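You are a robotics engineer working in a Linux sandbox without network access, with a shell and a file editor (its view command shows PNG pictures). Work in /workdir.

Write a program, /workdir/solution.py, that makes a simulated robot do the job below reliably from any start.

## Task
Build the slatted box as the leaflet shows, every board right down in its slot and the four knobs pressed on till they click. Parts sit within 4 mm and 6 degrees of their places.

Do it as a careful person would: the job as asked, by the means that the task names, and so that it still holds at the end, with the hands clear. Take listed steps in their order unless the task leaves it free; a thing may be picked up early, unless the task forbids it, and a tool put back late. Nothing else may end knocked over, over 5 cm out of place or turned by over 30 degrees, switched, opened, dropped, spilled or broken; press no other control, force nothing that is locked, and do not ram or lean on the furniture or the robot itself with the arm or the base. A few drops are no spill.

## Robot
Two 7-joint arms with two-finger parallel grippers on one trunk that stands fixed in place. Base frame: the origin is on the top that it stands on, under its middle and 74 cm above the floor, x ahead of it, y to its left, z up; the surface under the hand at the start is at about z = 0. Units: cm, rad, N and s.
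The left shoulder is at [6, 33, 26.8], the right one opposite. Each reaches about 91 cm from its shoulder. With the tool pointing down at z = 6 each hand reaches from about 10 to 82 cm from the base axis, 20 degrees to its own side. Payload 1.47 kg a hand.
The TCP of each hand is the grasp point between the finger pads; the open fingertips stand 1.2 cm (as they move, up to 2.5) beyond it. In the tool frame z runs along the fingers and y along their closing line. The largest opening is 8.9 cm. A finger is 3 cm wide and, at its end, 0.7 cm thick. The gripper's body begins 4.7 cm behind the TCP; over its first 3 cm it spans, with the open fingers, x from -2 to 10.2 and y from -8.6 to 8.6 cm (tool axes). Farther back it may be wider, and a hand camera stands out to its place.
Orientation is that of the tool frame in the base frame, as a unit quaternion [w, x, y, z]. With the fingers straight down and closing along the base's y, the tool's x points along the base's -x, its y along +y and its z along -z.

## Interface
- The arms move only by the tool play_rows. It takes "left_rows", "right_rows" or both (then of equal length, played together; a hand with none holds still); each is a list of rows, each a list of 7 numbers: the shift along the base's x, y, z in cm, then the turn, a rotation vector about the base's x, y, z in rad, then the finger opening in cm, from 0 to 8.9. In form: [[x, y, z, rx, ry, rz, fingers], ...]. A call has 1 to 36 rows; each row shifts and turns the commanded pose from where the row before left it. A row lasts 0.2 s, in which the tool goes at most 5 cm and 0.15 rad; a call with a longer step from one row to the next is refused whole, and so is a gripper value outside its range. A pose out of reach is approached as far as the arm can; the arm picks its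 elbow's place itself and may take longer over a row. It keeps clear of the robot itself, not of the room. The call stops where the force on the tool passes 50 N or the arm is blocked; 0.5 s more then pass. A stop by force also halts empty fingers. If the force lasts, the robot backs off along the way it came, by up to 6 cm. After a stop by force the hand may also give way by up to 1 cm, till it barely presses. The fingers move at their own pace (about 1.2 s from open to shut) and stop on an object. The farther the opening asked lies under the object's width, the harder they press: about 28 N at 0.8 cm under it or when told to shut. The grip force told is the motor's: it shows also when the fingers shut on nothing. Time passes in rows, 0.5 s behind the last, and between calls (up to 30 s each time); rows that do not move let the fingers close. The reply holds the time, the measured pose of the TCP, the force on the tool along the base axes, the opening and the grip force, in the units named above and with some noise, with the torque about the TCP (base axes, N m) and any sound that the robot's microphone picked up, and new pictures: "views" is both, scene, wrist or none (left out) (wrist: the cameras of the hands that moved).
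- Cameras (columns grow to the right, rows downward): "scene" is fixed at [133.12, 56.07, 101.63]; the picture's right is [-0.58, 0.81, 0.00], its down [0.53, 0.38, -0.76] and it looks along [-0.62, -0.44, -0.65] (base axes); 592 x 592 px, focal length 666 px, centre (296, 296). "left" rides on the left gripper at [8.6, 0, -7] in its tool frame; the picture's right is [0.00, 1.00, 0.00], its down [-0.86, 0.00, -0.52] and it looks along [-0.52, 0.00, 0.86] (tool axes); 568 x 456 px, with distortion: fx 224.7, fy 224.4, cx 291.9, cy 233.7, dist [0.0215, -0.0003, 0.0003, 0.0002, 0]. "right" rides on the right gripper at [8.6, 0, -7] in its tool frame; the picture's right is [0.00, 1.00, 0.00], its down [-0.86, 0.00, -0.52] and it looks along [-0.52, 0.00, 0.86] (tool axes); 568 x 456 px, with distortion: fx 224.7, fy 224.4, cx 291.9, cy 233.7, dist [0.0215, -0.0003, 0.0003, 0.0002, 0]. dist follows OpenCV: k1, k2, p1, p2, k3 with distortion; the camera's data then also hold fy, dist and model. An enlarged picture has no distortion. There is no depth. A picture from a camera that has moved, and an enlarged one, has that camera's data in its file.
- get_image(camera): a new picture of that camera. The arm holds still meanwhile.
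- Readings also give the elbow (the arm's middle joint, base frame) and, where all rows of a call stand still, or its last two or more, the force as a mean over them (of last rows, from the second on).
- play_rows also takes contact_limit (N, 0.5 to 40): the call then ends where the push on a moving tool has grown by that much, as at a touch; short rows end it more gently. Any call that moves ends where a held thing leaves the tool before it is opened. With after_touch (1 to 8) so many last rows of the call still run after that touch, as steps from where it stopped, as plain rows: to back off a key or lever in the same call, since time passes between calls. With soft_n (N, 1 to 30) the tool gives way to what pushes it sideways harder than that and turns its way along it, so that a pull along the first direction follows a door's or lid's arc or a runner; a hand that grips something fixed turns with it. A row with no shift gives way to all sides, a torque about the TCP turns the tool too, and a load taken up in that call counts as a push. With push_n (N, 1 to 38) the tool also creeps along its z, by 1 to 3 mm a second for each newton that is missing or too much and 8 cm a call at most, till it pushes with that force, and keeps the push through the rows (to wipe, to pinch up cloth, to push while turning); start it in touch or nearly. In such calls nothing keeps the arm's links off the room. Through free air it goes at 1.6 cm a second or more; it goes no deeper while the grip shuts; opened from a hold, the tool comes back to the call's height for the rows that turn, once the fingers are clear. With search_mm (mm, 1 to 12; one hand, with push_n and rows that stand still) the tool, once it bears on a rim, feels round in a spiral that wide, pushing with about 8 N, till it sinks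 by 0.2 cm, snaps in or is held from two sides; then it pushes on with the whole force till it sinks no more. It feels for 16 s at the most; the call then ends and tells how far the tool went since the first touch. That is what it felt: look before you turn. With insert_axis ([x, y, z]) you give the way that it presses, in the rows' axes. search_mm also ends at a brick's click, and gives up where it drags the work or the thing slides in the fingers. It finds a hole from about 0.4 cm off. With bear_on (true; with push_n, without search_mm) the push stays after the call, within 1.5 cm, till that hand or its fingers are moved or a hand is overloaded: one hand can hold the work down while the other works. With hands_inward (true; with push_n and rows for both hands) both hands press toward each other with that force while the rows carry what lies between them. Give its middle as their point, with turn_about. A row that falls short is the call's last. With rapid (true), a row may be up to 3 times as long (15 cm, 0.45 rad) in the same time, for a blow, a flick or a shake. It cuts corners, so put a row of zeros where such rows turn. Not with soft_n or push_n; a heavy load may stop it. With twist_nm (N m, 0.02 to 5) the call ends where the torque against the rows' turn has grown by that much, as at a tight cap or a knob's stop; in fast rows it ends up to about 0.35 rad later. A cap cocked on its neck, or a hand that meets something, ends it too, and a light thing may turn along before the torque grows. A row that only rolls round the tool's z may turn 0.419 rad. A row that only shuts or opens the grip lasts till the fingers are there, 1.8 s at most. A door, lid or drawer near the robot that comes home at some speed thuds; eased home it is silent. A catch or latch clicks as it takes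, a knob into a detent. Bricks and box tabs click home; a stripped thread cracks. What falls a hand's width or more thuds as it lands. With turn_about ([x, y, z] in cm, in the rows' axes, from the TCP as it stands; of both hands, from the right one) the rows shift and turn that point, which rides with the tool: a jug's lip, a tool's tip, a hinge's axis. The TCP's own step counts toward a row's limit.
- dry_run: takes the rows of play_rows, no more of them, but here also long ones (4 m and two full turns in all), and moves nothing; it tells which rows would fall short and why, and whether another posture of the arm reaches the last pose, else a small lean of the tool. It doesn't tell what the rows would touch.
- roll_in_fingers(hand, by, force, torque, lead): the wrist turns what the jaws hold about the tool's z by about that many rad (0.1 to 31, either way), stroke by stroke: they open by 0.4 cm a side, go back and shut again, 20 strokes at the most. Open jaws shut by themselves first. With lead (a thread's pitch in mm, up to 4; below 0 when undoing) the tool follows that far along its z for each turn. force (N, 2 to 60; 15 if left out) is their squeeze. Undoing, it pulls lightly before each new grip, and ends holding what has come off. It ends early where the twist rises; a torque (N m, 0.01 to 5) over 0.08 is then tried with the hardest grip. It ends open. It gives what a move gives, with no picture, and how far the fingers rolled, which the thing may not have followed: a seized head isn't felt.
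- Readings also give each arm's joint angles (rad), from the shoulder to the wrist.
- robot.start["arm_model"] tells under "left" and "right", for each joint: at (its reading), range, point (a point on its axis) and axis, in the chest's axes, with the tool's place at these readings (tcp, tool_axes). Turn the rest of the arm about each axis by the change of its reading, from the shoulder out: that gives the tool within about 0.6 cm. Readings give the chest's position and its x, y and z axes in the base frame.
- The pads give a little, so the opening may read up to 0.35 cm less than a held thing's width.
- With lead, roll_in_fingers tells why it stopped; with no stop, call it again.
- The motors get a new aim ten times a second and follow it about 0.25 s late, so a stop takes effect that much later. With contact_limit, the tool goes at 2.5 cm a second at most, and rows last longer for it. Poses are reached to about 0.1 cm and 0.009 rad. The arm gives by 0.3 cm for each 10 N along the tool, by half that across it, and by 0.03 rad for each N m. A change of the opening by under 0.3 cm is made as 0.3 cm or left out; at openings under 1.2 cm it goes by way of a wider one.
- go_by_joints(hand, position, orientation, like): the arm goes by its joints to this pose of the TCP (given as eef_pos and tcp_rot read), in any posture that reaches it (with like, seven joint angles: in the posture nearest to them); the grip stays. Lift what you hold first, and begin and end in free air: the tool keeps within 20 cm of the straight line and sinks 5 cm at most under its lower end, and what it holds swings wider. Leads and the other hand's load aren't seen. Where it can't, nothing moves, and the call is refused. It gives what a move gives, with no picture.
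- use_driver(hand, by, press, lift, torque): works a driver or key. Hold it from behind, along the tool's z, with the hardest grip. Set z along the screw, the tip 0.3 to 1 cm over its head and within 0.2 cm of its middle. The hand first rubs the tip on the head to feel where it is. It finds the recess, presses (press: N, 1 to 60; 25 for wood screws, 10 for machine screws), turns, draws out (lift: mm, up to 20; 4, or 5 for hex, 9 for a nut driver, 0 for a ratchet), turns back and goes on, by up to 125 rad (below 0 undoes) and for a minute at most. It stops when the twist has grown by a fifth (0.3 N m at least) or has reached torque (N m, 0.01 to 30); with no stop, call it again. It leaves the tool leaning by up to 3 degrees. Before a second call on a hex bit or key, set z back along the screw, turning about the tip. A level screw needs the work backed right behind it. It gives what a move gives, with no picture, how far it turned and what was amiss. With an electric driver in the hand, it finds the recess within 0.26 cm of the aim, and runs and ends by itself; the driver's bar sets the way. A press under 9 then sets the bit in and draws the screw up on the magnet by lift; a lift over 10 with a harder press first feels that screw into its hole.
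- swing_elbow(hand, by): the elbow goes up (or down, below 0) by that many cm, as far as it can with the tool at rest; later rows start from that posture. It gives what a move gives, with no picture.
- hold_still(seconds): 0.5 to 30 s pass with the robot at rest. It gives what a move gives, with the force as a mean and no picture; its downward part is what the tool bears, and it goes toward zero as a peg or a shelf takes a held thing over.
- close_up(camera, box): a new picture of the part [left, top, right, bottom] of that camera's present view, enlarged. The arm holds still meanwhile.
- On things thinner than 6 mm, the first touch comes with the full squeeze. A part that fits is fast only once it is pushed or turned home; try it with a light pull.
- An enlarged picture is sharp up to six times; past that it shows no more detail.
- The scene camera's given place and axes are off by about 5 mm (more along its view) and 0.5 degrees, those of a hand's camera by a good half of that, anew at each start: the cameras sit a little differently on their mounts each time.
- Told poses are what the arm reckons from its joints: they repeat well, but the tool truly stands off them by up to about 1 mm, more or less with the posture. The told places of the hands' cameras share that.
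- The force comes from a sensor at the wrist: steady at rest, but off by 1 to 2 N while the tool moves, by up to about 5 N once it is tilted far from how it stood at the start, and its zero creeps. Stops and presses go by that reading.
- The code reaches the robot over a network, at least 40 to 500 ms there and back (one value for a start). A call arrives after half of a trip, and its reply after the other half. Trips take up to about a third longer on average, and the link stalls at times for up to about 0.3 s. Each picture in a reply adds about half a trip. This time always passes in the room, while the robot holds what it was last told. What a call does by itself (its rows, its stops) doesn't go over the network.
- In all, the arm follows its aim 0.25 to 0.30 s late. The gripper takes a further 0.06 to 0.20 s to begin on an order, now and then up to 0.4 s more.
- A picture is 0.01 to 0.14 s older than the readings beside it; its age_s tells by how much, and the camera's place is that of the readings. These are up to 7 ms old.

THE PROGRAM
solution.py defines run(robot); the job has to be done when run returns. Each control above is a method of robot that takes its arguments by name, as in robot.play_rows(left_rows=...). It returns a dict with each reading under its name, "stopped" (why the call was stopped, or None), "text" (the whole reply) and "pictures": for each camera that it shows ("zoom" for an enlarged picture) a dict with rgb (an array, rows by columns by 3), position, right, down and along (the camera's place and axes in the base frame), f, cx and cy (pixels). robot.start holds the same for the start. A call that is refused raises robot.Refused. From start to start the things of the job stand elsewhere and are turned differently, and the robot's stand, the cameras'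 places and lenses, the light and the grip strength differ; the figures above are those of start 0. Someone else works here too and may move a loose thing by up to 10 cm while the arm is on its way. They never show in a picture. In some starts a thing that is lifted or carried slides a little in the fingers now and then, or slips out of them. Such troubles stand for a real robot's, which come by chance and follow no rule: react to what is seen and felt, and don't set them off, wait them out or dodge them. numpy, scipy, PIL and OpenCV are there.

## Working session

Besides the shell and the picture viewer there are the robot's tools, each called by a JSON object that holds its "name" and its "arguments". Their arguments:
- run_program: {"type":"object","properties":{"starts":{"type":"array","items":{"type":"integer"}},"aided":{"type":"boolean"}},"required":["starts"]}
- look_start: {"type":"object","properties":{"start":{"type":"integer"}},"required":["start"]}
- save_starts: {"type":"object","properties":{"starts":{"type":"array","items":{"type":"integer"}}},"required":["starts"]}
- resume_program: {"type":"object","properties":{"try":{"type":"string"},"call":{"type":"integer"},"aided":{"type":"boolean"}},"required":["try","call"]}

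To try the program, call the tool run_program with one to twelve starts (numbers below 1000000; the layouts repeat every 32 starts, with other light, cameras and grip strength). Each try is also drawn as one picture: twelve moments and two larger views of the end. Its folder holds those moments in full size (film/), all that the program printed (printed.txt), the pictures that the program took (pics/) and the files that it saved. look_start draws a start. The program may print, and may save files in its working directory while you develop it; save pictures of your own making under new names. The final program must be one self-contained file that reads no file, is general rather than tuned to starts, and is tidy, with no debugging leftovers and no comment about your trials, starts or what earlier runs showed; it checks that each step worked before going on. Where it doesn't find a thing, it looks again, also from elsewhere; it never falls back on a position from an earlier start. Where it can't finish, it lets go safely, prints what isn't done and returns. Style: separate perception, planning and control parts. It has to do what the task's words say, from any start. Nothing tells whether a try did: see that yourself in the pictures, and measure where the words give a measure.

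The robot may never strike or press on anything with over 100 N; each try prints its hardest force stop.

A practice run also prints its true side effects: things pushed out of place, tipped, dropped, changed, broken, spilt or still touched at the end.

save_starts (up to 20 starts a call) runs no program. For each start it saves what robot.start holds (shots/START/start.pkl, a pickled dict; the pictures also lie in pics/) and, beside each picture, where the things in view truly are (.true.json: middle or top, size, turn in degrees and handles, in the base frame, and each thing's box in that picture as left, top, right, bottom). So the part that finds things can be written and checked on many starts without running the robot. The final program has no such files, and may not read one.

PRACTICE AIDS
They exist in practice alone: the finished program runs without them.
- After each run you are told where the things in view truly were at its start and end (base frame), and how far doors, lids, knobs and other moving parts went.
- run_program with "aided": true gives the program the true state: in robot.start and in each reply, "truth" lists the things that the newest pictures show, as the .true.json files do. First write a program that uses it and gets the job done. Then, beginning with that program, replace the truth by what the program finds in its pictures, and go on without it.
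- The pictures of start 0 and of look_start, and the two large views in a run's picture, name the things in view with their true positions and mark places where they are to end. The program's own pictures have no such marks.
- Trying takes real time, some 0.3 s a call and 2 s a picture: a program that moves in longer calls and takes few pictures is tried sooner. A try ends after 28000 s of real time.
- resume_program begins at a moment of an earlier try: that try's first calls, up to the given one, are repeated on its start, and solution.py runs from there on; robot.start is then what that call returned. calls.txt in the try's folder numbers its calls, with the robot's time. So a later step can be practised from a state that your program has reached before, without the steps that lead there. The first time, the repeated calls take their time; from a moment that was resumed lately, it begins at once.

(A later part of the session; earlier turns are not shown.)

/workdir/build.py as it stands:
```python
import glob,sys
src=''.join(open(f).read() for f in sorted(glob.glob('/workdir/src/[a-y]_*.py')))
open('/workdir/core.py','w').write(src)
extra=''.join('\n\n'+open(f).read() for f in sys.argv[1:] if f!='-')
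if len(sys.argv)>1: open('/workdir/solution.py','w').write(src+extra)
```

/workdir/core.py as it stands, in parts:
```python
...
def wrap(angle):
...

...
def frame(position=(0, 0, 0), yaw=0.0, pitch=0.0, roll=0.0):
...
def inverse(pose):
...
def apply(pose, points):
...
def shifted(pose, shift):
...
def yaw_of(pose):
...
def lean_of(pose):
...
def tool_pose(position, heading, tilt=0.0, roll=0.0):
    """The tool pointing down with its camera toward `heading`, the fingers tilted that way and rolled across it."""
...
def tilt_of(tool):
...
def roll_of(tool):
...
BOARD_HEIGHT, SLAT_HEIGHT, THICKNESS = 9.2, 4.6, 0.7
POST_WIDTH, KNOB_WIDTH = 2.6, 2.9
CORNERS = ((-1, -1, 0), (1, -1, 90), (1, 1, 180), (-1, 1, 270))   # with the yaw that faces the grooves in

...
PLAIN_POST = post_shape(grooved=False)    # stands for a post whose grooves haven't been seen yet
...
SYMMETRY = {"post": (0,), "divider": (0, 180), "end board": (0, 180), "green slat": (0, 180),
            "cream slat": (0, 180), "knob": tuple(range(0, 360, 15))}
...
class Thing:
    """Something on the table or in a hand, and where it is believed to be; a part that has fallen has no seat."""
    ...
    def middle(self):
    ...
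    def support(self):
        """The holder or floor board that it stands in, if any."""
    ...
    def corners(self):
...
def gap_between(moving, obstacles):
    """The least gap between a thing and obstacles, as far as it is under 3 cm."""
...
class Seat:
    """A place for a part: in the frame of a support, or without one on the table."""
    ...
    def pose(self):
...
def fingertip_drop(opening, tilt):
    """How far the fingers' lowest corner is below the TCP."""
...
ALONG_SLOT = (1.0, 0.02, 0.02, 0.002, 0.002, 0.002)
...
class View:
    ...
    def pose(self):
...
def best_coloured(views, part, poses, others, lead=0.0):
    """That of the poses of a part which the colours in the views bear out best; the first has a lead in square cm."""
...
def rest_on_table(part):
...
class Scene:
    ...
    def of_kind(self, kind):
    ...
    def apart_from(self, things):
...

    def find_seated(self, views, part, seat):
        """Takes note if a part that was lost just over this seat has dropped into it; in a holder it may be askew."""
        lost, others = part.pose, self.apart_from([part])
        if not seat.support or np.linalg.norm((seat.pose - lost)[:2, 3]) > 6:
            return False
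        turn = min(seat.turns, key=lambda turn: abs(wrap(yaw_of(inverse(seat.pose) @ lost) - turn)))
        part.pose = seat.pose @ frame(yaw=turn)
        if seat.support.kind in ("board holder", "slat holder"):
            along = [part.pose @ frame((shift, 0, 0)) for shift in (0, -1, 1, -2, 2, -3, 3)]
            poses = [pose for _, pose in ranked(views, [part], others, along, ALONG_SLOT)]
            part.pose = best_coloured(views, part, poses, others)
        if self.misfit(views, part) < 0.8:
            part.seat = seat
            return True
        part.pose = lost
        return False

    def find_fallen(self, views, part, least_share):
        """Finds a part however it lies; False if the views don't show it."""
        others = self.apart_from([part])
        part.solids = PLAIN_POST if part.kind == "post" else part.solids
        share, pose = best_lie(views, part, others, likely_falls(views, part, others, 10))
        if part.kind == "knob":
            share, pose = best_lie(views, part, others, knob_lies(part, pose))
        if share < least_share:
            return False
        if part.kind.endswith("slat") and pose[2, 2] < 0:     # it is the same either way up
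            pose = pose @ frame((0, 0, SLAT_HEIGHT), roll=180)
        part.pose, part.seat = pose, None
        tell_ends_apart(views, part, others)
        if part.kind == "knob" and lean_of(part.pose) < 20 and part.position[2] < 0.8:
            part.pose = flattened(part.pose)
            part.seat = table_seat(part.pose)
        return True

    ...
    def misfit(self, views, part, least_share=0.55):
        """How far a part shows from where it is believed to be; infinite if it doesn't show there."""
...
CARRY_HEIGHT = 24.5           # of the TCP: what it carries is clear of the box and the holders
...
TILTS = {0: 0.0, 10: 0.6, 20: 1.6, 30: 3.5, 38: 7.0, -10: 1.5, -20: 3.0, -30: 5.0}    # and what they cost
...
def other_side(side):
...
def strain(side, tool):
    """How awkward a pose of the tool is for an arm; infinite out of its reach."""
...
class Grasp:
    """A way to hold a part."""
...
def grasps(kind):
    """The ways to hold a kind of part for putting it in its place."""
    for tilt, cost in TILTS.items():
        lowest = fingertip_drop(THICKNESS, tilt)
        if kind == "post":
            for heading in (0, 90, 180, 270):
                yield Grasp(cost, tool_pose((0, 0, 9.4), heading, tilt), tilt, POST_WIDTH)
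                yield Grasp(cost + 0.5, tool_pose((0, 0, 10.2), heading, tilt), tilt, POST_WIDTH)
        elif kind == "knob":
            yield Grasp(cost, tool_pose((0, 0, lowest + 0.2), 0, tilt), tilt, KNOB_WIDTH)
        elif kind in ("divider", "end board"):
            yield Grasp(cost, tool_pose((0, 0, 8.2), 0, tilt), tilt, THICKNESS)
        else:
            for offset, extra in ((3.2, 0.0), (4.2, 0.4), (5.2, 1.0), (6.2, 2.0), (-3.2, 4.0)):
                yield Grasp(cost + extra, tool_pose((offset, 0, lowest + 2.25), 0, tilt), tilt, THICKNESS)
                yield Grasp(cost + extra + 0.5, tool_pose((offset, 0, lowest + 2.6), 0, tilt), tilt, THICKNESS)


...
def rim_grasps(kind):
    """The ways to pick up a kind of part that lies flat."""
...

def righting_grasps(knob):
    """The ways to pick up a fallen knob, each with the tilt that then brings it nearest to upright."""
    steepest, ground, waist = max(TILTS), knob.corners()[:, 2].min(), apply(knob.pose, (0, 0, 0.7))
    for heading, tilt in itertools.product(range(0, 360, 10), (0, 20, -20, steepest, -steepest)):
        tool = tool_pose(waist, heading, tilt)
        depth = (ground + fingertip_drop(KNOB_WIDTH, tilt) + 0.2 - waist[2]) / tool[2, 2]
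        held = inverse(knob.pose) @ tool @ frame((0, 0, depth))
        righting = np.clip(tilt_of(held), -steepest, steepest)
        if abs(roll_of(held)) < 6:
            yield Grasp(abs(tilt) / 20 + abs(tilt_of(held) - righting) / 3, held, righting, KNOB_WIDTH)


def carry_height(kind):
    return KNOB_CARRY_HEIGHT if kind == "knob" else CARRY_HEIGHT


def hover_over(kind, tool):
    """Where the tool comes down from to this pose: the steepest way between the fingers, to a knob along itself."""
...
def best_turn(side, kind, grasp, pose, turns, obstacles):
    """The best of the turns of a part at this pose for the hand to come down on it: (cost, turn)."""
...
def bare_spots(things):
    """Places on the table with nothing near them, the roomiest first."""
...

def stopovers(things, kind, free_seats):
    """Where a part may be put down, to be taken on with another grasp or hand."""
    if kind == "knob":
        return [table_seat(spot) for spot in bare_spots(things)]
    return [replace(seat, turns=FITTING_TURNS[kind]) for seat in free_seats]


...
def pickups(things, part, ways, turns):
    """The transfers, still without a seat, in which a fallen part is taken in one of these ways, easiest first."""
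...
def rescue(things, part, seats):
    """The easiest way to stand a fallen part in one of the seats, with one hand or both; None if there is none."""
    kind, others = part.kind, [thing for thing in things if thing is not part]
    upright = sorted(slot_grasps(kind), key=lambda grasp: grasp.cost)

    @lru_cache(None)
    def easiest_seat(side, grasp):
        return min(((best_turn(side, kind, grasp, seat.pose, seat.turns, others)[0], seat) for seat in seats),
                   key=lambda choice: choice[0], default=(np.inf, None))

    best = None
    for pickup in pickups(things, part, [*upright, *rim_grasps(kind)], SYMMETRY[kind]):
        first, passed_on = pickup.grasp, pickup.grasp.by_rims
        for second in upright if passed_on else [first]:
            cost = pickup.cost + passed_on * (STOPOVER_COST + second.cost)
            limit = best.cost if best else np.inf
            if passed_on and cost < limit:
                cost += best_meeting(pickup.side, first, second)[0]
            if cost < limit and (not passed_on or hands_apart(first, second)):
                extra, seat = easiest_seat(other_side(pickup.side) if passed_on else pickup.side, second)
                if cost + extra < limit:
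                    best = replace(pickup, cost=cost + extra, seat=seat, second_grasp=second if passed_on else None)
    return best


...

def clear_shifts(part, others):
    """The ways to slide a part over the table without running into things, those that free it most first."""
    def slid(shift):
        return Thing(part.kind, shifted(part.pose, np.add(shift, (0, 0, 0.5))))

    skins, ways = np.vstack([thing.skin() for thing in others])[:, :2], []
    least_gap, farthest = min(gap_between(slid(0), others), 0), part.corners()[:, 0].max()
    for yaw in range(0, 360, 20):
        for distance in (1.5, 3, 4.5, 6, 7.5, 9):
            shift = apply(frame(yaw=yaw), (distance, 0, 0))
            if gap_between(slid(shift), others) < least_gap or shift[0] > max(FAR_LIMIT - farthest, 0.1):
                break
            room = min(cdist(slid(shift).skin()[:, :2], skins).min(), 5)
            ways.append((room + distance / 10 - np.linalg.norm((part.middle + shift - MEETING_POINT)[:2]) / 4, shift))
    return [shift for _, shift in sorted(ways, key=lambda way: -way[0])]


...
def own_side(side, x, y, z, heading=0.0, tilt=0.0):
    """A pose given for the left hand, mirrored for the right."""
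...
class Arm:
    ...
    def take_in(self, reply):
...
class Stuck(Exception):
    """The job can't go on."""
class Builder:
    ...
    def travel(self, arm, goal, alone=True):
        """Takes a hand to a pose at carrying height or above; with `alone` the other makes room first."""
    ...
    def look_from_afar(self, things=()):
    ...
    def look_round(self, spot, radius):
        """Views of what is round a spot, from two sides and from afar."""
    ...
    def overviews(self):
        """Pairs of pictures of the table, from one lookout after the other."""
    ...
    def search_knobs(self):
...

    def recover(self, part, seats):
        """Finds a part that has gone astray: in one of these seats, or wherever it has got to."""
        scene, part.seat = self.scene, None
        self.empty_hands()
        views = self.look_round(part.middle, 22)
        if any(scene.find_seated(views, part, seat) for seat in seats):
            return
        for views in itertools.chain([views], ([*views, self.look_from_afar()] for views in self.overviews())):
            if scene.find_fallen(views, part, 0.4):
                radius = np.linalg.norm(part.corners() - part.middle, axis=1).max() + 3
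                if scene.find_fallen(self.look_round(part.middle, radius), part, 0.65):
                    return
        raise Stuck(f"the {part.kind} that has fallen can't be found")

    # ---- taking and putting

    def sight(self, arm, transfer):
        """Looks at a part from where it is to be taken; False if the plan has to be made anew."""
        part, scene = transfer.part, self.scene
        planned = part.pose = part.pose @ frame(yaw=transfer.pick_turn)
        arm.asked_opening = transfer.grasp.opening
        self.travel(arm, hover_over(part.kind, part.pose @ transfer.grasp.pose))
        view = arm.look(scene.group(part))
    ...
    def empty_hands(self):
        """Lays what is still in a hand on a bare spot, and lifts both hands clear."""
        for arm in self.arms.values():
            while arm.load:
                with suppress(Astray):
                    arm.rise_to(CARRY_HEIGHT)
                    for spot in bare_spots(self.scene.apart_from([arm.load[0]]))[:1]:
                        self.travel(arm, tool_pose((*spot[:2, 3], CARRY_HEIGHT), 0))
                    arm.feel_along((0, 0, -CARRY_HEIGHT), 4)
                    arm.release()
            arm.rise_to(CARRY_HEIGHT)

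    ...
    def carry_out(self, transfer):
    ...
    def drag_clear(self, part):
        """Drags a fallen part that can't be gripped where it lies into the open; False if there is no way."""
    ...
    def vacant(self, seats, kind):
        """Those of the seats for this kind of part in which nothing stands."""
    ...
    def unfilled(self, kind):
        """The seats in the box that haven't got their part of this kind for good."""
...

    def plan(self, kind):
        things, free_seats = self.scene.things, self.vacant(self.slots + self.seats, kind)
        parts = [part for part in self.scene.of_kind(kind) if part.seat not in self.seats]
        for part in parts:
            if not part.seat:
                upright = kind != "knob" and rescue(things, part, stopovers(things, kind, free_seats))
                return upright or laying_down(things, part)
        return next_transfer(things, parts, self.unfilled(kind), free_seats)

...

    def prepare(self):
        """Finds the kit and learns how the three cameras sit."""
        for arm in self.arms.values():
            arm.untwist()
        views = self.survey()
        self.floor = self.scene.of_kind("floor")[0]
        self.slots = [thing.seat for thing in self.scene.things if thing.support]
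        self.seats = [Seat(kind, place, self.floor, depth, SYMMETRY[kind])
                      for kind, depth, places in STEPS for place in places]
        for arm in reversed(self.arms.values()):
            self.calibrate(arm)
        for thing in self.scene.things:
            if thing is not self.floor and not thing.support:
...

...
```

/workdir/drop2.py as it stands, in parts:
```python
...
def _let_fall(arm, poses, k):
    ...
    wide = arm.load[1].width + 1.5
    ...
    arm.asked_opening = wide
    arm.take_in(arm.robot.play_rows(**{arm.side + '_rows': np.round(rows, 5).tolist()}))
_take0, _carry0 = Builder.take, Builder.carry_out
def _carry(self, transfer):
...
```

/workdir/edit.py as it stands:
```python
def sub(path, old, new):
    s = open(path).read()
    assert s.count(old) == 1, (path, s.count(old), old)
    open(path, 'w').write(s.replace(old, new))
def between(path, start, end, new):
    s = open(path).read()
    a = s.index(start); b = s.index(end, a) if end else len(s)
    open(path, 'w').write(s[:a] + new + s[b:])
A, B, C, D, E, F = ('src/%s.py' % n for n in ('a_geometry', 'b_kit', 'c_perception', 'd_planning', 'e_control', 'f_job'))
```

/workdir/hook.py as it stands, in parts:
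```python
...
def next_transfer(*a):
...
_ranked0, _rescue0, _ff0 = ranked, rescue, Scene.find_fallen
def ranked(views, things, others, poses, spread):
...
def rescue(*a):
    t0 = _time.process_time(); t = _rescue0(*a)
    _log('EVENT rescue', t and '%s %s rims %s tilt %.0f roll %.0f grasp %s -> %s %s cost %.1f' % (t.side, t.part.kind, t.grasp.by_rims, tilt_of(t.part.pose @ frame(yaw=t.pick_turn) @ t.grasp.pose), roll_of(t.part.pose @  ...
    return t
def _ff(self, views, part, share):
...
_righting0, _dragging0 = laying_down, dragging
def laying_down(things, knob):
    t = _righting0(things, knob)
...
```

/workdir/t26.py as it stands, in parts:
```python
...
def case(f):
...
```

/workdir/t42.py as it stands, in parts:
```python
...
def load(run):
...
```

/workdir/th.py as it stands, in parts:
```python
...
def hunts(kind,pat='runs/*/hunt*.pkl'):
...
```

View /workdir/pics/pv.png

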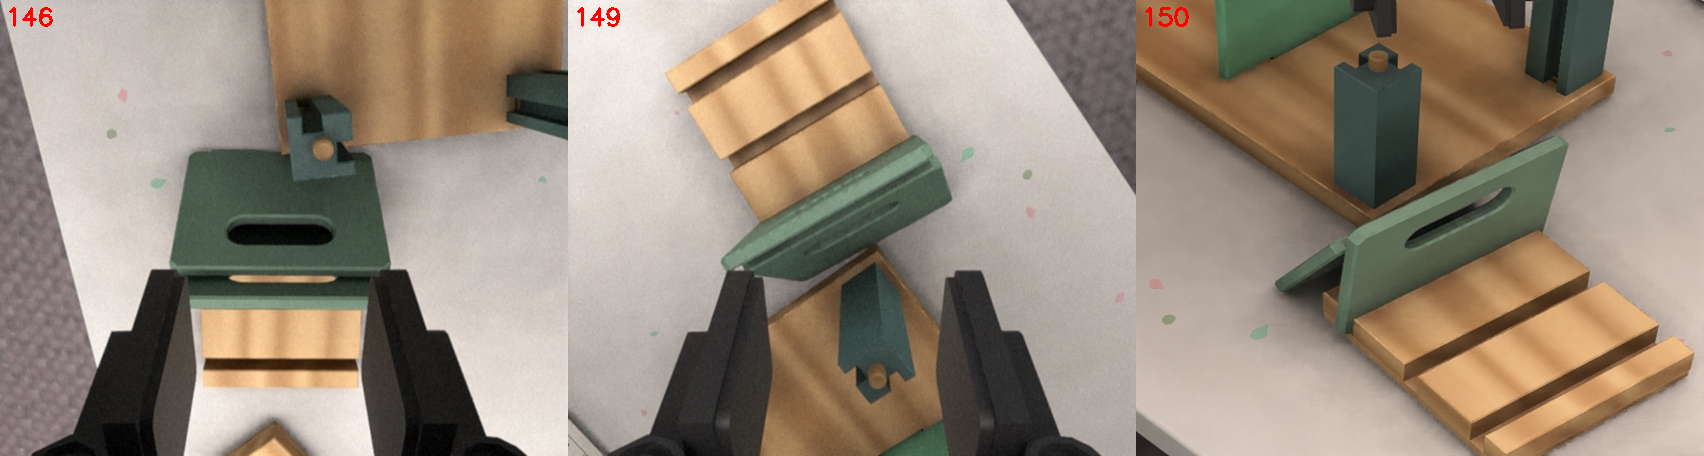

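```bash
cd /workdir && cat > e9.py <<'E'
from edit import *
between(F, '    def recover(self', '    # ---- taking and putting', '''    def recover(self, part, seats):
        """Finds a part that has gone astray: in one of these seats, or wherever it has got to."""
        scene, lost, part.seat = self.scene, part.pose, None
        seats = [seat for seat in seats if seat.support
                 and (seat.support is not self.floor or np.linalg.norm((seat.pose - lost)[:2, 3]) < 4)]
        self.empty_hands()
        rounds = ([*views, self.look_from_afar()] for views in self.overviews())
        for views in itertools.chain([self.look_round(part.middle, 22)], rounds):
            if any(scene.find_seated(views, part, seat, lost) for seat in seats):
                return
            if scene.find_fallen(views, part, 0.4):
                radius = np.linalg.norm(part.corners() - part.middle, axis=1).max() + 3
                if scene.find_fallen(self.look_round(part.middle, radius), part, 0.65):
                    return
        raise Stuck(f"the {part.kind} that has fallen can't be found")

''')
between(C, '    def find_seated(', '    def find_fallen(', '''    def find_seated(self, views, part, seat, lost):
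        """Takes note if a part, lost at this pose, has dropped into a seat; a holder's long slot lets it slide."""
        before, others = part.pose, self.apart_from([part])
        turn = min(seat.turns, key=lambda turn: abs(wrap(yaw_of(inverse(seat.pose) @ lost) - turn)))
        part.pose = seat.pose @ frame(yaw=turn)
        if seat.support.kind in ("board holder", "slat holder"):
            along = [part.pose @ frame((shift, 0, 0)) for shift in (0, -1, 1, -2, 2, -3, 3)]
            poses = [pose for _, pose in ranked(views, [part], others, along, ALONG_SLOT)]
            part.pose = best_coloured(views, part, poses, others)
        elif seat.support.kind == "post holder":
            part.solids = PLAIN_POST
        if self.misfit(views, part) < 0.8:
            part.seat = seat
            return True
        part.pose = before
        return False

''')
sub(F, '''                    for spot in bare_spots(self.scene.apart_from([arm.load[0]]))[:1]:
                        self.travel(arm, tool_pose((*spot[:2, 3], CARRY_HEIGHT), 0))
''', '''                    self.travel(arm, over_bare_spot(arm.side, self.scene.apart_from([arm.load[0]])))
''')
sub(D, '''def stopovers(''', '''def over_bare_spot(side, things):
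    """A pose from which a hand can come down on the table, with as much room as it can reach."""
    tools = [tool_pose((*spot[:2, 3], CARRY_HEIGHT), 0) for spot in bare_spots(things)]
    return next((tool for tool in tools if strain(side, tool) < 2), own_side(side, 40, 20, CARRY_HEIGHT))


def stopovers(''')
between(F, '    def plan(self, kind):', '    def prepare(self):', '''    def advance(self, kind):
        """Makes one move toward filling the seats of a kind, with a fallen part first; False if there is none."""
        things, free_seats = self.scene.things, self.vacant(self.slots + self.seats, kind)
        parts = [part for part in self.scene.of_kind(kind) if part.seat and part.seat not in self.seats]
        fallen = [part for part in self.scene.of_kind(kind) if not part.seat]
        for part in fallen:
            transfer = rescue(things, part, stopovers(things, kind, free_seats)) or laying_down(things, part)
            if transfer:
                self.carry_out(transfer)
            if transfer or self.drag_clear(part):
                return True
        transfer = next_transfer(things, parts, self.unfilled(kind), free_seats)
        if transfer:
            self.carry_out(transfer)
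            for part in fallen:       # it may have leaned on what was taken
                self.recover(part, [])
        return bool(transfer)

    def do_step(self, kind):
        for _ in range(6 * len(self.unfilled(kind)) + 6):
            if kind == "knob" and len(self.scene.of_kind(kind)) < len(CORNERS):
                self.search_knobs()
            if not self.advance(kind):
                raise Stuck(f"there is no way to bring the next {kind} to its place")
            if not self.unfilled(kind):
                return
        raise Stuck(f"too many attempts at the next {kind}")

''')
sub(D, '''    kind, others = part.kind, [thing for thing in things if thing is not part]
    upright = sorted(''', '''    kind, others = part.kind, [thing for thing in things if thing is not part]
    if kind == "knob":
        return None
    upright = sorted(''')
sub(D, '''"""The easiest way to stand a fallen part in one of the seats, with one hand or both; None if there is none."""''',
 '''"""The easiest way to stand a fallen post or board in one of the seats, with one hand or both, if there is one."""''')
sub(D, '''            yield Grasp(cost, tool_pose((0, 0, 8.2), 0, tilt), tilt, THICKNESS)
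''', '''            yield Grasp(cost, tool_pose((0, 0, 8.2), 0, tilt), tilt, THICKNESS)
            yield Grasp(cost + 12, tool_pose((0, 0, lowest + 7.8), 0, tilt), tilt, THICKNESS)
''')
sub(B, '''CORNERS = (''', '''KNOB_TIPS_BACK, KNOB_ON_SIDE = 42.0, 112.0     # the most lean from which a knob stands up, and the lean where it lies
CORNERS = (''')
between(D, 'def righting_grasps(knob):', 'def carry_height(', '''def righting_grasps(knob):
    """The ways to pick up a fallen knob, each with the tilt that then stands it up, or else lays it on its side."""
    steepest, ground, waist = max(TILTS), knob.corners()[:, 2].min(), apply(knob.pose, (0, 0, 0.7))
    for heading, tilt in itertools.product(range(0, 360, 10), (0, 20, -20, steepest, -steepest)):
        tool = tool_pose(waist, heading, tilt)
        depth = (ground + fingertip_drop(KNOB_WIDTH, tilt) + 0.2 - waist[2]) / tool[2, 2]
        held = inverse(knob.pose) @ tool @ frame((0, 0, depth))
        upright = tilt_of(held)
        stands_up = abs(upright) < steepest + KNOB_TIPS_BACK
        wanted = upright if stands_up else upright - np.copysign(KNOB_ON_SIDE, upright)
        righting = np.clip(wanted, -steepest, steepest)
        if abs(roll_of(held)) < 6:
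            cost = abs(tilt) / 20 + abs(wanted - righting) / 3 + (0 if stands_up else 40)
            yield Grasp(cost, held, righting, KNOB_WIDTH)


''')
between(D, 'def laying_down(', 'def clear_shifts(', '''def next_effort(side, laid, grasp, others):
    """What it will cost to go on with a part that this hand lays down: to right a knob, or to take it with the other."""
    if laid.kind != "knob":
        return min(best_turn(other_side(side), laid.kind, grasp, laid.pose, SYMMETRY[laid.kind], others)[0], 10)
    if lean_of(laid.pose) < KNOB_TIPS_BACK:
        return 0
    ways = sorted(righting_grasps(laid), key=lambda way: way.cost)[:2]
    return min([pickup.cost for pickup in pickups([laid, *others], laid, ways, (0,))] + [60])


def laying_down(things, part):
    """The easiest way to lay a fallen part in the open, so that it is easy to go on from there, if there is one."""
    kind, others = part.kind, [thing for thing in things if thing is not part]
    ways, turns = (righting_grasps(part), (0,)) if kind == "knob" else (rim_grasps(kind), SYMMETRY[kind])
    for pickup in pickups(things, part, ways, turns)[:20]:
        side, grasp = pickup.side, pickup.grasp
        laid = tool_pose((0, 0, fingertip_drop(grasp.width, grasp.tilt) + 0.2), 0, grasp.tilt) @ inverse(grasp.pose)
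        laid = shifted(laid, -Thing(kind, laid).middle * (1, 1, 0))
        best = (np.inf, None)
        for spot, yaw in itertools.product(bare_spots(others)[:8], range(0, 360, 30)):
            lying = Thing(kind, spot @ frame(yaw=yaw) @ laid)
            effort = best_turn(side, kind, grasp, lying.pose, (0,), others)[0]
            if effort < best[0] and gap_between(lying, others) > 2:
                best = min(best, (effort + next_effort(side, lying, grasp, others), lying), key=lambda way: way[0])
        if best[1]:
            return replace(pickup, seat=Seat(kind, best[1].pose, None, 0.0, (0,)))
    return None


''')
sub('drop2.py', '''    arm.take_in(arm.robot.play_rows(**{arm.side + '_rows': np.round(rows, 5).tolist()}))
''', '''    try: arm.take_in(arm.robot.play_rows(**{arm.side + '_rows': np.round(rows, 5).tolist()}))
    finally:
        if _STATE['rng'].random() < 0.85: arm.load = None
''')
sub('hook.py', '''    t0 = _time.process_time(); t = _rescue0(*a)
''', '''    t0 = _time.process_time(); t = _rescue0(*a)
    if a[1].kind == 'knob': return t
''')
E
python e9.py; python build.py; cat > t45.py <<'E'
from t26 import *
import re
fs=[f for f in hunts('knob',sys.argv[1])][1::int(sys.argv[2])]
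for f in fs:
    ok,vs,part,sc=case(f); t0=time.time()
    if not ok or part.seat: continue
    o='%s %s lean %.0f:'%(f[5:-4],part.middle[:2].round(),lean_of(part.pose))
    for k in range(4):
        t=laying_down(sc.things,part)
        if not t: o+=' None'; break
        o+=' %s w%.0f g%.0f->%s %.0f;'%(t.side[0],tilt_of(part.pose@t.grasp.pose),t.grasp.tilt,t.seat.pose[:2,3].round(),lean_of(t.seat.pose))
        part.pose=t.seat.pose
        if lean_of(part.pose)<45: break
        rest_on_table(part); part.pose=shifted(part.pose,(0,0,-part.corners()[:,2].min()))
    print(o,'%.0fs'%(time.time()-t0),flush=True)
E
python t45.py 'runs/024_start144/hunt*' 4 > o1.txt 2>&1 & python t45.py 'runs/02[02]*/hunt*' 8 > o2.txt 2>&1; wait; cat o1.txt o2.txt
```

```text
024_start144/hunt489 [ 36. -16.] lean 148: l w-0 g-36->[ 36. -23.] 112; r w38 g-38->[ 36. -25.] 36; 3s
024_start144/hunt572 [ 34. -21.] lean 155: r w-38 g5->[ 35. -24.] 112; r w-0 g-0->[ 35. -25.] 112; r w-38 g38->[ 44. -13.] 36; 5s
024_start144/hunt642 [36. 17.] lean 113: l w-20 g-21->[ 37. -23.] 112; r w38 g-38->[ 36. -25.] 36; 3s
024_start144/hunt709 [35. 17.] lean 113: l w-20 g-21->[ 36. -23.] 112; r w38 g-38->[ 36. -25.] 36; 3s
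024_start144/hunt776 [35. 17.] lean 112: l w-20 g-20->[ 37. -23.] 112; r w38 g-38->[ 36. -25.] 36; 3s
024_start144/hunt852 [34. 15.] lean 177: l w-38 g33->[ 36. -23.] 112; r w38 g-38->[ 36. -25.] 36; 5s
024_start144/hunt913 [65. 18.] lean 114: l w38 g-38->[36. 19.] 38; 0s
020_start75/hunt372 [ 55. -28.] lean 113: r w38 g-38->[ 36. -17.] 37; 1s
022_start79/hunt443 [ 35. -24.] lean 112: r w0 g0->[ 61. -17.] 112; r w38 g-38->[ 37. -24.] 36; 3s
022_start79/hunt641 [ 42. -20.] lean 89: r w38 g-38->[ 36. -24.] 13; 1s
022_start81/hunt310 [ 40. -21.] lean 118: r w0 g7->[ 35. -24.] 112; r w-38 g38->[ 51. -24.] 36; 6s
022_start82/hunt401 [ 41. -24.] lean 105: l w20 g13->[43. 25.] 112; l w-38 g38->[52.  7.] 36; 7s
```

```bash
cd /workdir && ls && cp -r src src_v23 && wc -l src/*.py && cat build.py && cat drop2.py | head -120
```

```text
aim.py
build.py
cases
colours.pkl
core.py
drop.py
drop2.py
dv.py
e1.py
e2.py
e3.py
e4.py
e5.py
e6.py
e7.py
e8.py
e9.py
edit.py
ev.sh
exp1.py
exp2.py
geo.py
hook.py
j.py
leaflets.pkl
lib0.py
lib1.py
log.txt
mont.py
o1.txt
o2.txt
pics
pv.py
pz.py
q1.py
reach.py
replay.py
replay.txt
runs
seg.sh
shots
slips.py
sol_v21.py
solution.py
src
src_v16
src_v17
src_v18
src_v19
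src_v20
src_v21
src_v22
start0
stats.py
sw.py
t1.py
t10.py
t11.py
t12.py
t13.py
t14.py
t15.py
t16.py
t17.py
t18.py
t19.py
t2.py
t20.py
t21.py
t22.py
t23.py
t24.py
t25.py
t26.py
t27.py
t28.py
t29.py
t3.py
t30.py
t31.py
t32.py
t33.py
t34.py
t35.py
t36.py
t37.py
t38.py
t39.py
t39_0.pkl
t39_1.pkl
t4.py
t40.py
t41.py
t42.py
t43.py
t44.py
t45.py
t5.py
t6.py
t7.py
t8.py
t9.py
tab.py
th.py
tp0.txt
tp1.txt
tplan.py
   171 src/a_geometry.py
   219 src/b_kit.py
   581 src/c_perception.py
   468 src/d_planning.py
   197 src/e_control.py
   452 src/f_job.py
  2088 total
import glob,sys
src=''.join(open(f).read() for f in sorted(glob.glob('/workdir/src/[a-y]_*.py')))
open('/workdir/core.py','w').write(src)
extra=''.join('\n\n'+open(f).read() for f in sys.argv[1:] if f!='-')
if len(sys.argv)>1: open('/workdir/solution.py','w').write(src+extra)
# ---- development: lets parts fall on purpose during the lift or early in the carry, to practise the recovery
def _let_fall(arm, poses, k):
    poses = poses[:k + 4] + [poses[:k + 4][-1]] * 2
    wide = arm.load[1].width + 1.5
    rows = [[*step_between(a, b), 0.0 if i < k else wide] for i, (a, b) in enumerate(zip([arm.aim, *poses], poses))]
    _log('EVENT DROP', arm.load[0].kind, _r(poses[k][:3, 3], 0))
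    arm.asked_opening = wide
    try: arm.take_in(arm.robot.play_rows(**{arm.side + '_rows': np.round(rows, 5).tolist()}))
    finally:
        if _STATE['rng'].random() < 0.85: arm.load = None
_take0, _carry0 = Builder.take, Builder.carry_out
def _carry(self, transfer):
    _STATE['transfer'] = transfer; return _carry0(self, transfer)
def _take(self, arm, part, grasp):
    t, rng, due = _STATE['transfer'], _STATE['rng'], False
    if part.seat and _STATE['drops'].get(part.kind, 0) > 0:
        _STATE['drops'][part.kind] -= 1; due = _STATE['drops'][part.kind] == 0
    if due and rng.random() < 0.35:
        goal = part.pose @ grasp.pose; up = (hover_over(part.kind, goal) - goal)[:3, 3]
        if not self.seize(arm, part, grasp, up): raise Astray
        poses = sweep(arm.side, arm.aim, shifted(arm.aim, up), 1.5); _let_fall(arm, poses, int(rng.integers(1, len(poses) - 2)))
    _take0(self, arm, part, grasp)
    if due:
        turn = best_turn(arm.side, part.kind, grasp, t.seat.pose, t.seat.turns, self.scene.apart_from([part]))[1]
        poses = sweep(arm.side, arm.aim, hover_over(part.kind, t.seat.pose @ frame(yaw=turn) @ grasp.pose), 3.5)
        _let_fall(arm, poses, int(rng.integers(0, 1 + int(0.5 * len(poses)))))
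    if _STATE.get('regain') == part.kind and not t.second_grasp:
        _STATE['regain'] = None; arm.regain_posture()
Builder.take, Builder.carry_out = _take, _carry
_run1 = _run0
def _full(robot):
    _STATE['rng'] = rng = np.random.default_rng(int(robot.start['pictures']['scene']['rgb'].sum()))
    steps = [STEPS[i] for i in rng.choice(6, 2, replace=False, p=np.array([4, 1.5, 2, 2, 2, 3.5]) / 15)]
    _STATE['drops'] = {k: int(rng.integers(1, 1 + len(p))) for k, _, p in steps}
    _STATE['regain'] = STEPS[rng.integers(6)][0] if rng.random() < 0.4 else None
    _run1(robot)
_run0 = _full
```

```bash
cd /workdir && cat src/a_geometry.py src/b_kit.py
```

```text
"""Builds the slatted box: posts, divider, end boards, green slats, cream slats, knobs.

Lengths are in cm, angles in degrees unless said otherwise; poses are 4x4 matrices in the base frame.
The parts of this file: geometry, the kit, perception, planning, control, the job.
"""
import itertools
from contextlib import suppress
from dataclasses import dataclass, field, replace
from functools import cached_property, lru_cache

import cv2
import numpy as np
from scipy.ndimage import gaussian_filter1d
from scipy.spatial import ConvexHull
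from scipy.spatial.distance import cdist
from scipy.spatial.transform import Rotation


# ======================================================================================================
# Geometry
# ======================================================================================================

def wrap(angle):
    return (angle + 180.0) % 360.0 - 180.0


def unit(vector):
    return vector / np.linalg.norm(vector)


def frame(position=(0, 0, 0), yaw=0.0, pitch=0.0, roll=0.0):
    pose = np.eye(4)
    pose[:3, :3] = Rotation.from_euler("ZYX", [yaw, pitch, roll], degrees=True).as_matrix()
    pose[:3, 3] = position
    return pose


def small_motion(step):
    """The pose of a shift step[:3] and a turn step[3:] (a rotation vector, rad)."""
    pose = np.eye(4)
    pose[:3, :3] = Rotation.from_rotvec(step[3:]).as_matrix()
    pose[:3, 3] = step[:3]
    return pose


def inverse(pose):
    return np.linalg.inv(pose)


def apply(pose, points):
    return np.asarray(points, float) @ pose[:3, :3].T + pose[:3, 3]


def shifted(pose, shift):
    moved = pose.copy()
    moved[:3, 3] += shift
    return moved


def at_height(pose, z):
    return shifted(pose, (0, 0, z - pose[2, 3]))


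def yaw_of(pose):
    return np.degrees(np.arctan2(pose[1, 0], pose[0, 0]))


def lean_of(pose):
    return np.degrees(np.arccos(np.clip(pose[2, 2], -1, 1)))


def step_between(first, second):
    """The shift and the turn (a rotation vector, rad), in the base's axes, from one pose to another."""
    return np.r_[(second - first)[:3, 3], Rotation.from_matrix(second[:3, :3] @ first[:3, :3].T).as_rotvec()]


def is_near(first, second, distance, angle):
    step = step_between(first, second)
    return np.linalg.norm(step[:3]) < distance and np.degrees(np.linalg.norm(step[3:])) < angle


def stepped(pose, step):
    moved = shifted(pose, step[:3])
    moved[:3, :3] = Rotation.from_rotvec(step[3:]).as_matrix() @ pose[:3, :3]
    return moved


def tool_pose(position, heading, tilt=0.0, roll=0.0):
    """The tool pointing down with its camera toward `heading`, the fingers tilted that way and rolled across it."""
    return frame(position, heading, roll=roll) @ frame(pitch=-tilt, roll=180.0)


def heading_of(tool):
    return np.degrees(np.arctan2(tool[0, 1], -tool[1, 1]))


def tilt_of(tool):
    return np.degrees(np.arctan2(tool[2, 0], -tool[2, 2]))


def roll_of(tool):
    return np.degrees(np.arcsin(np.clip(-tool[2, 1], -1, 1)))


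class Solid:
    """A convex body of one colour; its skin is a set of points spread over it."""

    def __init__(self, corners, colour):
        hull = ConvexHull(np.asarray(corners, float))
        self.corners = hull.points[hull.vertices]
        self.planes = np.unique(np.round(hull.equations, 6), axis=0)
        self.colour = colour
        self.centre = (self.corners.min(0) + self.corners.max(0)) / 2
        self.radius = np.linalg.norm(self.corners - self.centre, axis=1).max()
        ribs = {tuple(sorted(pair)) for face in hull.simplices for pair in itertools.combinations(face, 2)}
        skin = np.vstack([np.linspace(a, b, 2 + int(np.linalg.norm(b - a) / 0.6))
                          for a, b in hull.points[sorted(ribs)]])
        self.skin = skin[np.unique(np.round(skin / 0.4), axis=0, return_index=True)[1]]

    @property
    def marks(self):
        """Points just under the skin, which show in its colour even if the body is a little off."""
        return self.skin + 0.35 * np.tanh(self.centre - self.skin)

    def distance(self, points):
        """How far points lie outside the nearest face; below zero inside."""
        return (points @ self.planes[:, :3].T + self.planes[:, 3]).max(1)

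    def entry(self, origin, rays):
        """How far unit rays go from the origin till they meet the body; infinite where they miss it."""
        depth = np.full(len(rays), np.inf)
        offset = self.centre - origin
        near = np.flatnonzero(offset @ offset - np.maximum(rays @ offset, 0) ** 2 <= self.radius ** 2)
        if len(near):
            slope = rays[near] @ self.planes[:, :3].T
            slope[np.abs(slope) < 1e-9] = 1e-9
            reach = -(self.planes[:, :3] @ origin + self.planes[:, 3]) / slope
            enter = np.where(slope < 0, reach, -np.inf).max(1)
            leave = np.where(slope > 0, reach, np.inf).min(1)
            depth[near] = np.where((enter < leave) & (enter > 0), enter, np.inf)
        return depth


def block(xs, ys, zs, colour, top_bevel=0.0):
    corners = [(x, y, z) for x in xs for y in ys for z in (zs[0], zs[1] - top_bevel)]
    corners += [(x, y, zs[1]) for x in (xs[0] + top_bevel, xs[1] - top_bevel)
                for y in (ys[0] + top_bevel, ys[1] - top_bevel)]
    return Solid(corners, colour)


def turned(profile, colour, sides=24):
    """A body of revolution about z from (radius, z) pairs."""
    angles = np.linspace(0, 2 * np.pi, sides, endpoint=False)
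    return Solid([(r * np.cos(a), r * np.sin(a), z) for r, z in profile for a in angles], colour)


def plank(outline, colour, thickness=0.7, bevel=0.15):
    """A board in the xz plane with bevelled edges, from its convex outline (counter-clockwise)."""
    outline = np.asarray(outline, float)
    along = np.roll(outline, -1, 0) - outline
    inward = np.column_stack([-along[:, 1], along[:, 0]]) / np.linalg.norm(along, axis=1)[:, None]
    before = np.roll(inward, 1, 0)
    face = outline + bevel * (inward + before) / (1 + (inward * before).sum(1))[:, None]
    return Solid([(x, side * y, z) for ring, y in ((outline, thickness / 2 - bevel), (face, thickness / 2))
                  for x, z in ring for side in (-1, 1)], colour)


def clipped_rectangle(xs, zs, cut):
    (x0, x1), (z0, z1) = xs, zs
    return [(x0 + cut, z0), (x1 - cut, z0), (x1, z0 + cut), (x1, z1 - cut),
            (x1 - cut, z1), (x0 + cut, z1), (x0, z1 - cut), (x0, z0 + cut)]


# ======================================================================================================
# The kit: shapes of the parts (origin under the middle, x along them) and their places in the box
# ======================================================================================================

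FLOOR_TOP = 1.8
MORTISE_X, MORTISE_Y = 10.7, 6.2
GROOVE_OFFSET = 0.28          # the grooves lie this far outward of the middle of a post
POST_TENON, POST_TOP, PIN_TOP = 1.2, 10.6, 11.5
POST_LENGTH = POST_TOP - POST_TENON
DIVIDER_TENON = 1.2
BOARD_HEIGHT, SLAT_HEIGHT, THICKNESS = 9.2, 4.6, 0.7
POST_WIDTH, KNOB_WIDTH = 2.6, 2.9
KNOB_TIPS_BACK, KNOB_ON_SIDE = 42.0, 112.0     # the most lean from which a knob stands up, and the lean where it lies
CORNERS = ((-1, -1, 0), (1, -1, 90), (1, 1, 180), (-1, 1, 270))   # with the yaw that faces the grooves in


def post_shape(grooved):
    sections = [((-1.3, 1.3), (-1.3, 1.3))]
    if grooved:
        sections = [((-1.3, 0.6), (-1.3, 0.6)), ((-1.3, 1.3), (-1.3, -0.7)), ((-1.3, -0.7), (-1.3, 1.3)),
                    ((0.15, 1.3), (0.15, 1.3))]
    return [block(xs, ys, (POST_TENON, POST_TOP), "teal", 0.06) for xs, ys in sections] + [
        turned([(0.4, POST_TOP), (0.4, PIN_TOP - 0.12), (0.3, PIN_TOP)], "wood"),
        block((-0.69, 0.69), (-0.69, 0.69), (0, POST_TENON), "tenon")]


def divider_shape():
    arc = [(4.7 + 1.2 * np.cos(a), 8.0 + 1.2 * np.sin(a)) for a in np.linspace(0, np.pi / 2, 6)]
    outline = [(-5.9, DIVIDER_TENON), (5.9, DIVIDER_TENON)] + arc + [(-x, z) for x, z in arc[::-1]]
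    return [plank(outline, "mint"), block((-2.97, 2.97), (-0.33, 0.33), (0, DIVIDER_TENON), "mint")]


def end_board_shape():
    """The board round its hand hole."""
    stiles = [plank(clipped_rectangle(xs, (0, BOARD_HEIGHT), 0.4), "sage") for xs in ((-5.5, -2.75), (2.75, 5.5))]
    return stiles + [plank([(-5, low), (5, low), (5, high), (-5, high)], "sage")
                     for low, high in ((0, 5.6), (7.7, BOARD_HEIGHT))]


def slat_shape(colour):
    ears = [plank(clipped_rectangle(xs, (0, SLAT_HEIGHT), 0.38), colour) for xs in ((-10, -8.45), (8.45, 10))]
    return ears + [plank([(-9.5, 0.3), (9.5, 0.3), (9.5, 4.3), (-9.5, 4.3)], colour)]


def leaflet_shape():
    """The sheet on its stand (origin in the middle of its foot, x out of it) and the larger prints on it."""
    slope = np.radians(60)

    def on_sheet(outline, colour, layer=0.0):
        return Solid([(layer + lift - up * np.cos(slope), across, up * np.sin(slope))
                      for across, up in outline for lift in (0.05, 0.1)], colour)

    def dot(across, up, radius):
        angles = np.linspace(0, 2 * np.pi, 10, endpoint=False)
        return on_sheet(zip(across + radius * np.cos(angles), up + radius * np.sin(angles)), "pink", 0.1)

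    section = ((0, 0), (-15.3, 26.6), (-16.0, 26.2), (-0.8, 0))
    return [Solid([(x, y, z) for x, z in section for y in (-21.3, 21.3)], "plain"),
            block((-17, 0), (-21.3, 21.3), (0, 0.5), "plain"),
            on_sheet([(8.05, 1.0), (19.0, 1.0), (19.0, 8.05), (8.05, 8.05)], "wood"),
            on_sheet([(-15.9, 25.1), (-8.8, 22.3), (-11.5, 18.9), (-18.6, 22.0)], "wood"),
            dot(-8.0, 8.65, 0.8), dot(-1.9, 8.4, 0.45), dot(-3.75, 6.3, 0.45), dot(3.5, 6.3, 0.45),
            *(dot(across, up, 0.6) for across in (8.85, 18.15) for up in (1.85, 7.2))]


SHAPES = {
    "floor": [block((-12.5, 12.5), (-8, 8), (0, FLOOR_TOP), "wood")],
    "post": post_shape(grooved=True),
    "divider": divider_shape(),
    "end board": end_board_shape(),
    "green slat": slat_shape("sage"),
    "cream slat": slat_shape("cream"),
    "knob": [turned([(1.45, 0), (1.45, 1.45), (1.08, 2.0), (0.5, 2.3)], "pink")],
    "post holder": [block((-5.2, 5.2), (-5.2, 5.2), (0, 2.2), "wood")],
    "board holder": [block((-5, 5), (-6, 6), (0, 2.4), "wood")],
    "slat holder": [block((-6, 6), (-8, 8), (0, 2.4), "wood")],
    "leaflet": leaflet_shape(),
}

PLAIN_POST = post_shape(grooved=False)    # stands for a post whose grooves haven't been seen yet


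def square_rim(x, y, half_x, half_y):
    return [(x + sx * half_x, y + sy * half_y, FLOOR_TOP) for sx, sy, _ in CORNERS]


# The rims of the holes that show dark, counter-clockwise as seen from outside.
HOLES = {"floor": [square_rim(sx * MORTISE_X, sy * MORTISE_Y, 0.735, 0.735) for sx, sy, _ in CORNERS]
         + [square_rim(0, 0, 0.39, 3.03)],
         "knob": [[(0.44 * np.sin(angle), 0.44 * np.cos(angle), 0.08) for angle in np.arange(12) * np.pi / 6]]}

# How the parts come: for each holder the depth of its slots and what stands in them.
HOLDERS = {
    "post holder": (1.2, [("post", (x, y, 1.0)) for x in (-3.1, 3.1) for y in (-3.1, 3.1)]),
    "board holder": (1.6, [("end board", (0, -4.3, 0.8)), ("divider", (0, 0, 0.8)), ("end board", (0, 4.3, 0.8))]),
    "slat holder": (1.9, [("cream slat", (0, 6.3, 0.5)), ("green slat", (0, 2.1, 0.5)),
                          ("cream slat", (0, -2.1, 0.5)), ("green slat", (0, -6.3, 0.5))]),
}

# The leaflet's steps in their order: the kind of part, how deep it goes in, its places on the floor board.
STEPS = [
    ("post", POST_TENON,
     [frame((sx * MORTISE_X, sy * MORTISE_Y, FLOOR_TOP - POST_TENON), yaw) for sx, sy, yaw in CORNERS]),
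    ("divider", DIVIDER_TENON, [frame((0, 0, FLOOR_TOP - DIVIDER_TENON), 90)]),
    ("end board", POST_LENGTH, [frame((s * (MORTISE_X + GROOVE_OFFSET), 0, FLOOR_TOP), 90) for s in (-1, 1)]),
    ("green slat", POST_LENGTH, [frame((0, s * (MORTISE_Y + GROOVE_OFFSET), FLOOR_TOP)) for s in (-1, 1)]),
    ("cream slat", POST_LENGTH - SLAT_HEIGHT,
     [frame((0, s * (MORTISE_Y + GROOVE_OFFSET), FLOOR_TOP + SLAT_HEIGHT)) for s in (-1, 1)]),
    ("knob", PIN_TOP - POST_TOP,
     [frame((sx * MORTISE_X, sy * MORTISE_Y, FLOOR_TOP + POST_LENGTH)) for sx, sy, _ in CORNERS]),
]

# The turns about its upright axis that leave a part as it was.
SYMMETRY = {"post": (0,), "divider": (0, 180), "end board": (0, 180), "green slat": (0, 180),
            "cream slat": (0, 180), "knob": tuple(range(0, 360, 15))}
FITTING_TURNS = {**SYMMETRY, "post": (0, 90, 180, 270)}     # with which it goes into a slot at all


class Thing:
    """Something on the table or in a hand, and where it is believed to be; a part that has fallen has no seat."""

    def __init__(self, kind, pose, solids=None, seat=None):
        self.kind = kind
        self.pose = pose
        self.solids = solids or SHAPES[kind]
        self.seat = seat
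        self.setbacks = []        # the hands and tilts with which it couldn't be gripped

    @property
    def position(self):
        return self.pose[:3, 3]

    @property
    def middle(self):
        return apply(self.pose, (0, 0, self.height / 2))

    @property
    def height(self):
        return max(solid.corners[:, 2].max() for solid in self.solids)

    @property
    def support(self):
        """The holder or floor board that it stands in, if any."""
        return self.seat and self.seat.support

    def corners(self):
        return apply(self.pose, np.vstack([solid.corners for solid in self.solids]))

    def skin(self):
        return apply(self.pose, np.vstack([solid.skin for solid in self.solids]))

    def distance(self, points):
        local = apply(inverse(self.pose), points)
        return np.min([solid.distance(local) for solid in self.solids], axis=0)


def gap_between(moving, obstacles):
    """The least gap between a thing and obstacles, as far as it is under 3 cm."""
    gap, skin = 3.0, moving.skin()
    for obstacle in obstacles:
        other = obstacle.skin()
        low, high = np.maximum(skin.min(0), other.min(0)) - gap, np.minimum(skin.max(0), other.max(0)) + gap
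        for points, body in ((skin, obstacle), (other, moving)):
            near = ((points > low) & (points < high)).all(1)
            if near.any():
                gap = min(gap, body.distance(points[near]).min())
    return gap


@dataclass(eq=False)
class Seat:
    """A place for a part: in the frame of a support, or without one on the table."""
    kind: str
    place: np.ndarray
    support: Thing | None
    depth: float              # how deep the part goes in
    turns: tuple              # the turns with which it may go there
    setbacks: list = field(default_factory=list)      # the hands and tilts with which it didn't get in

    @property
    def pose(self):
        return self.place if self.support is None else self.support.pose @ self.place


def table_seat(pose):
    return Seat("knob", pose, None, 0.0, SYMMETRY["knob"])


def fingertip_reach(opening):
    """How far the fingertips stand beyond the TCP; the fingers swing on 5.5 cm links."""
    return np.sqrt(5.5 ** 2 - (opening / 2 - 0.89) ** 2) - 3.0


def fingertip_drop(opening, tilt):
    """How far the fingers' lowest corner is below the TCP."""
    return fingertip_reach(opening) * np.cos(np.radians(tilt)) + 1.62 * abs(np.sin(np.radians(tilt)))


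@lru_cache(None)
def hand_shape(opening):
    """The gripper with its camera and wrist, in the tool frame."""
    tip, inner = fingertip_reach(opening), opening / 2
    solids = [Solid([(x * depth, y * width, z) for depth, width, z in ((2.1, 5.0, -4.7), (3.8, 5.6, -14))
                     for x in (-1, 1) for y in (-1, 1)], "hand"),
              turned([(4.5, -14), (6.0, -20), (6.0, -32)], "hand", sides=10),
              Solid([(x, y, z) for x, z in ((-2, -7.4), (-5, -7.9), (-7, -9.5), (-7, -16), (-2, -16))
                     for y in (-2.8, 2.8)], "hand")]
    for side in (-1, 1):
        solids += [block((-1.62, 1.62), sorted((side * inner, side * (inner + 0.72))), (tip - 4.6, tip), "hand"),
                   block((-1.1, 1.1), sorted((side * inner, side * (inner + 1.42))), (tip - 4.6, tip - 1.25), "hand"),
                   Solid([(x, side * y, z) for x in (-1.75, 1.75)
                          for y, z in ((inner, tip - 4), (inner + 1.9, tip - 4), (inner + 4.4, tip - 6.2),
                                       (max(inner + 4.4, 6.8), -6.5), (5, -9), (1, -7), (inner, tip - 6))], "hand")]
    return solids


CAMERA_HOUSING = block((2.0, 10.7), (-1.8, 1.8), (-12, -6.0), "hand")     # with its bracket
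```

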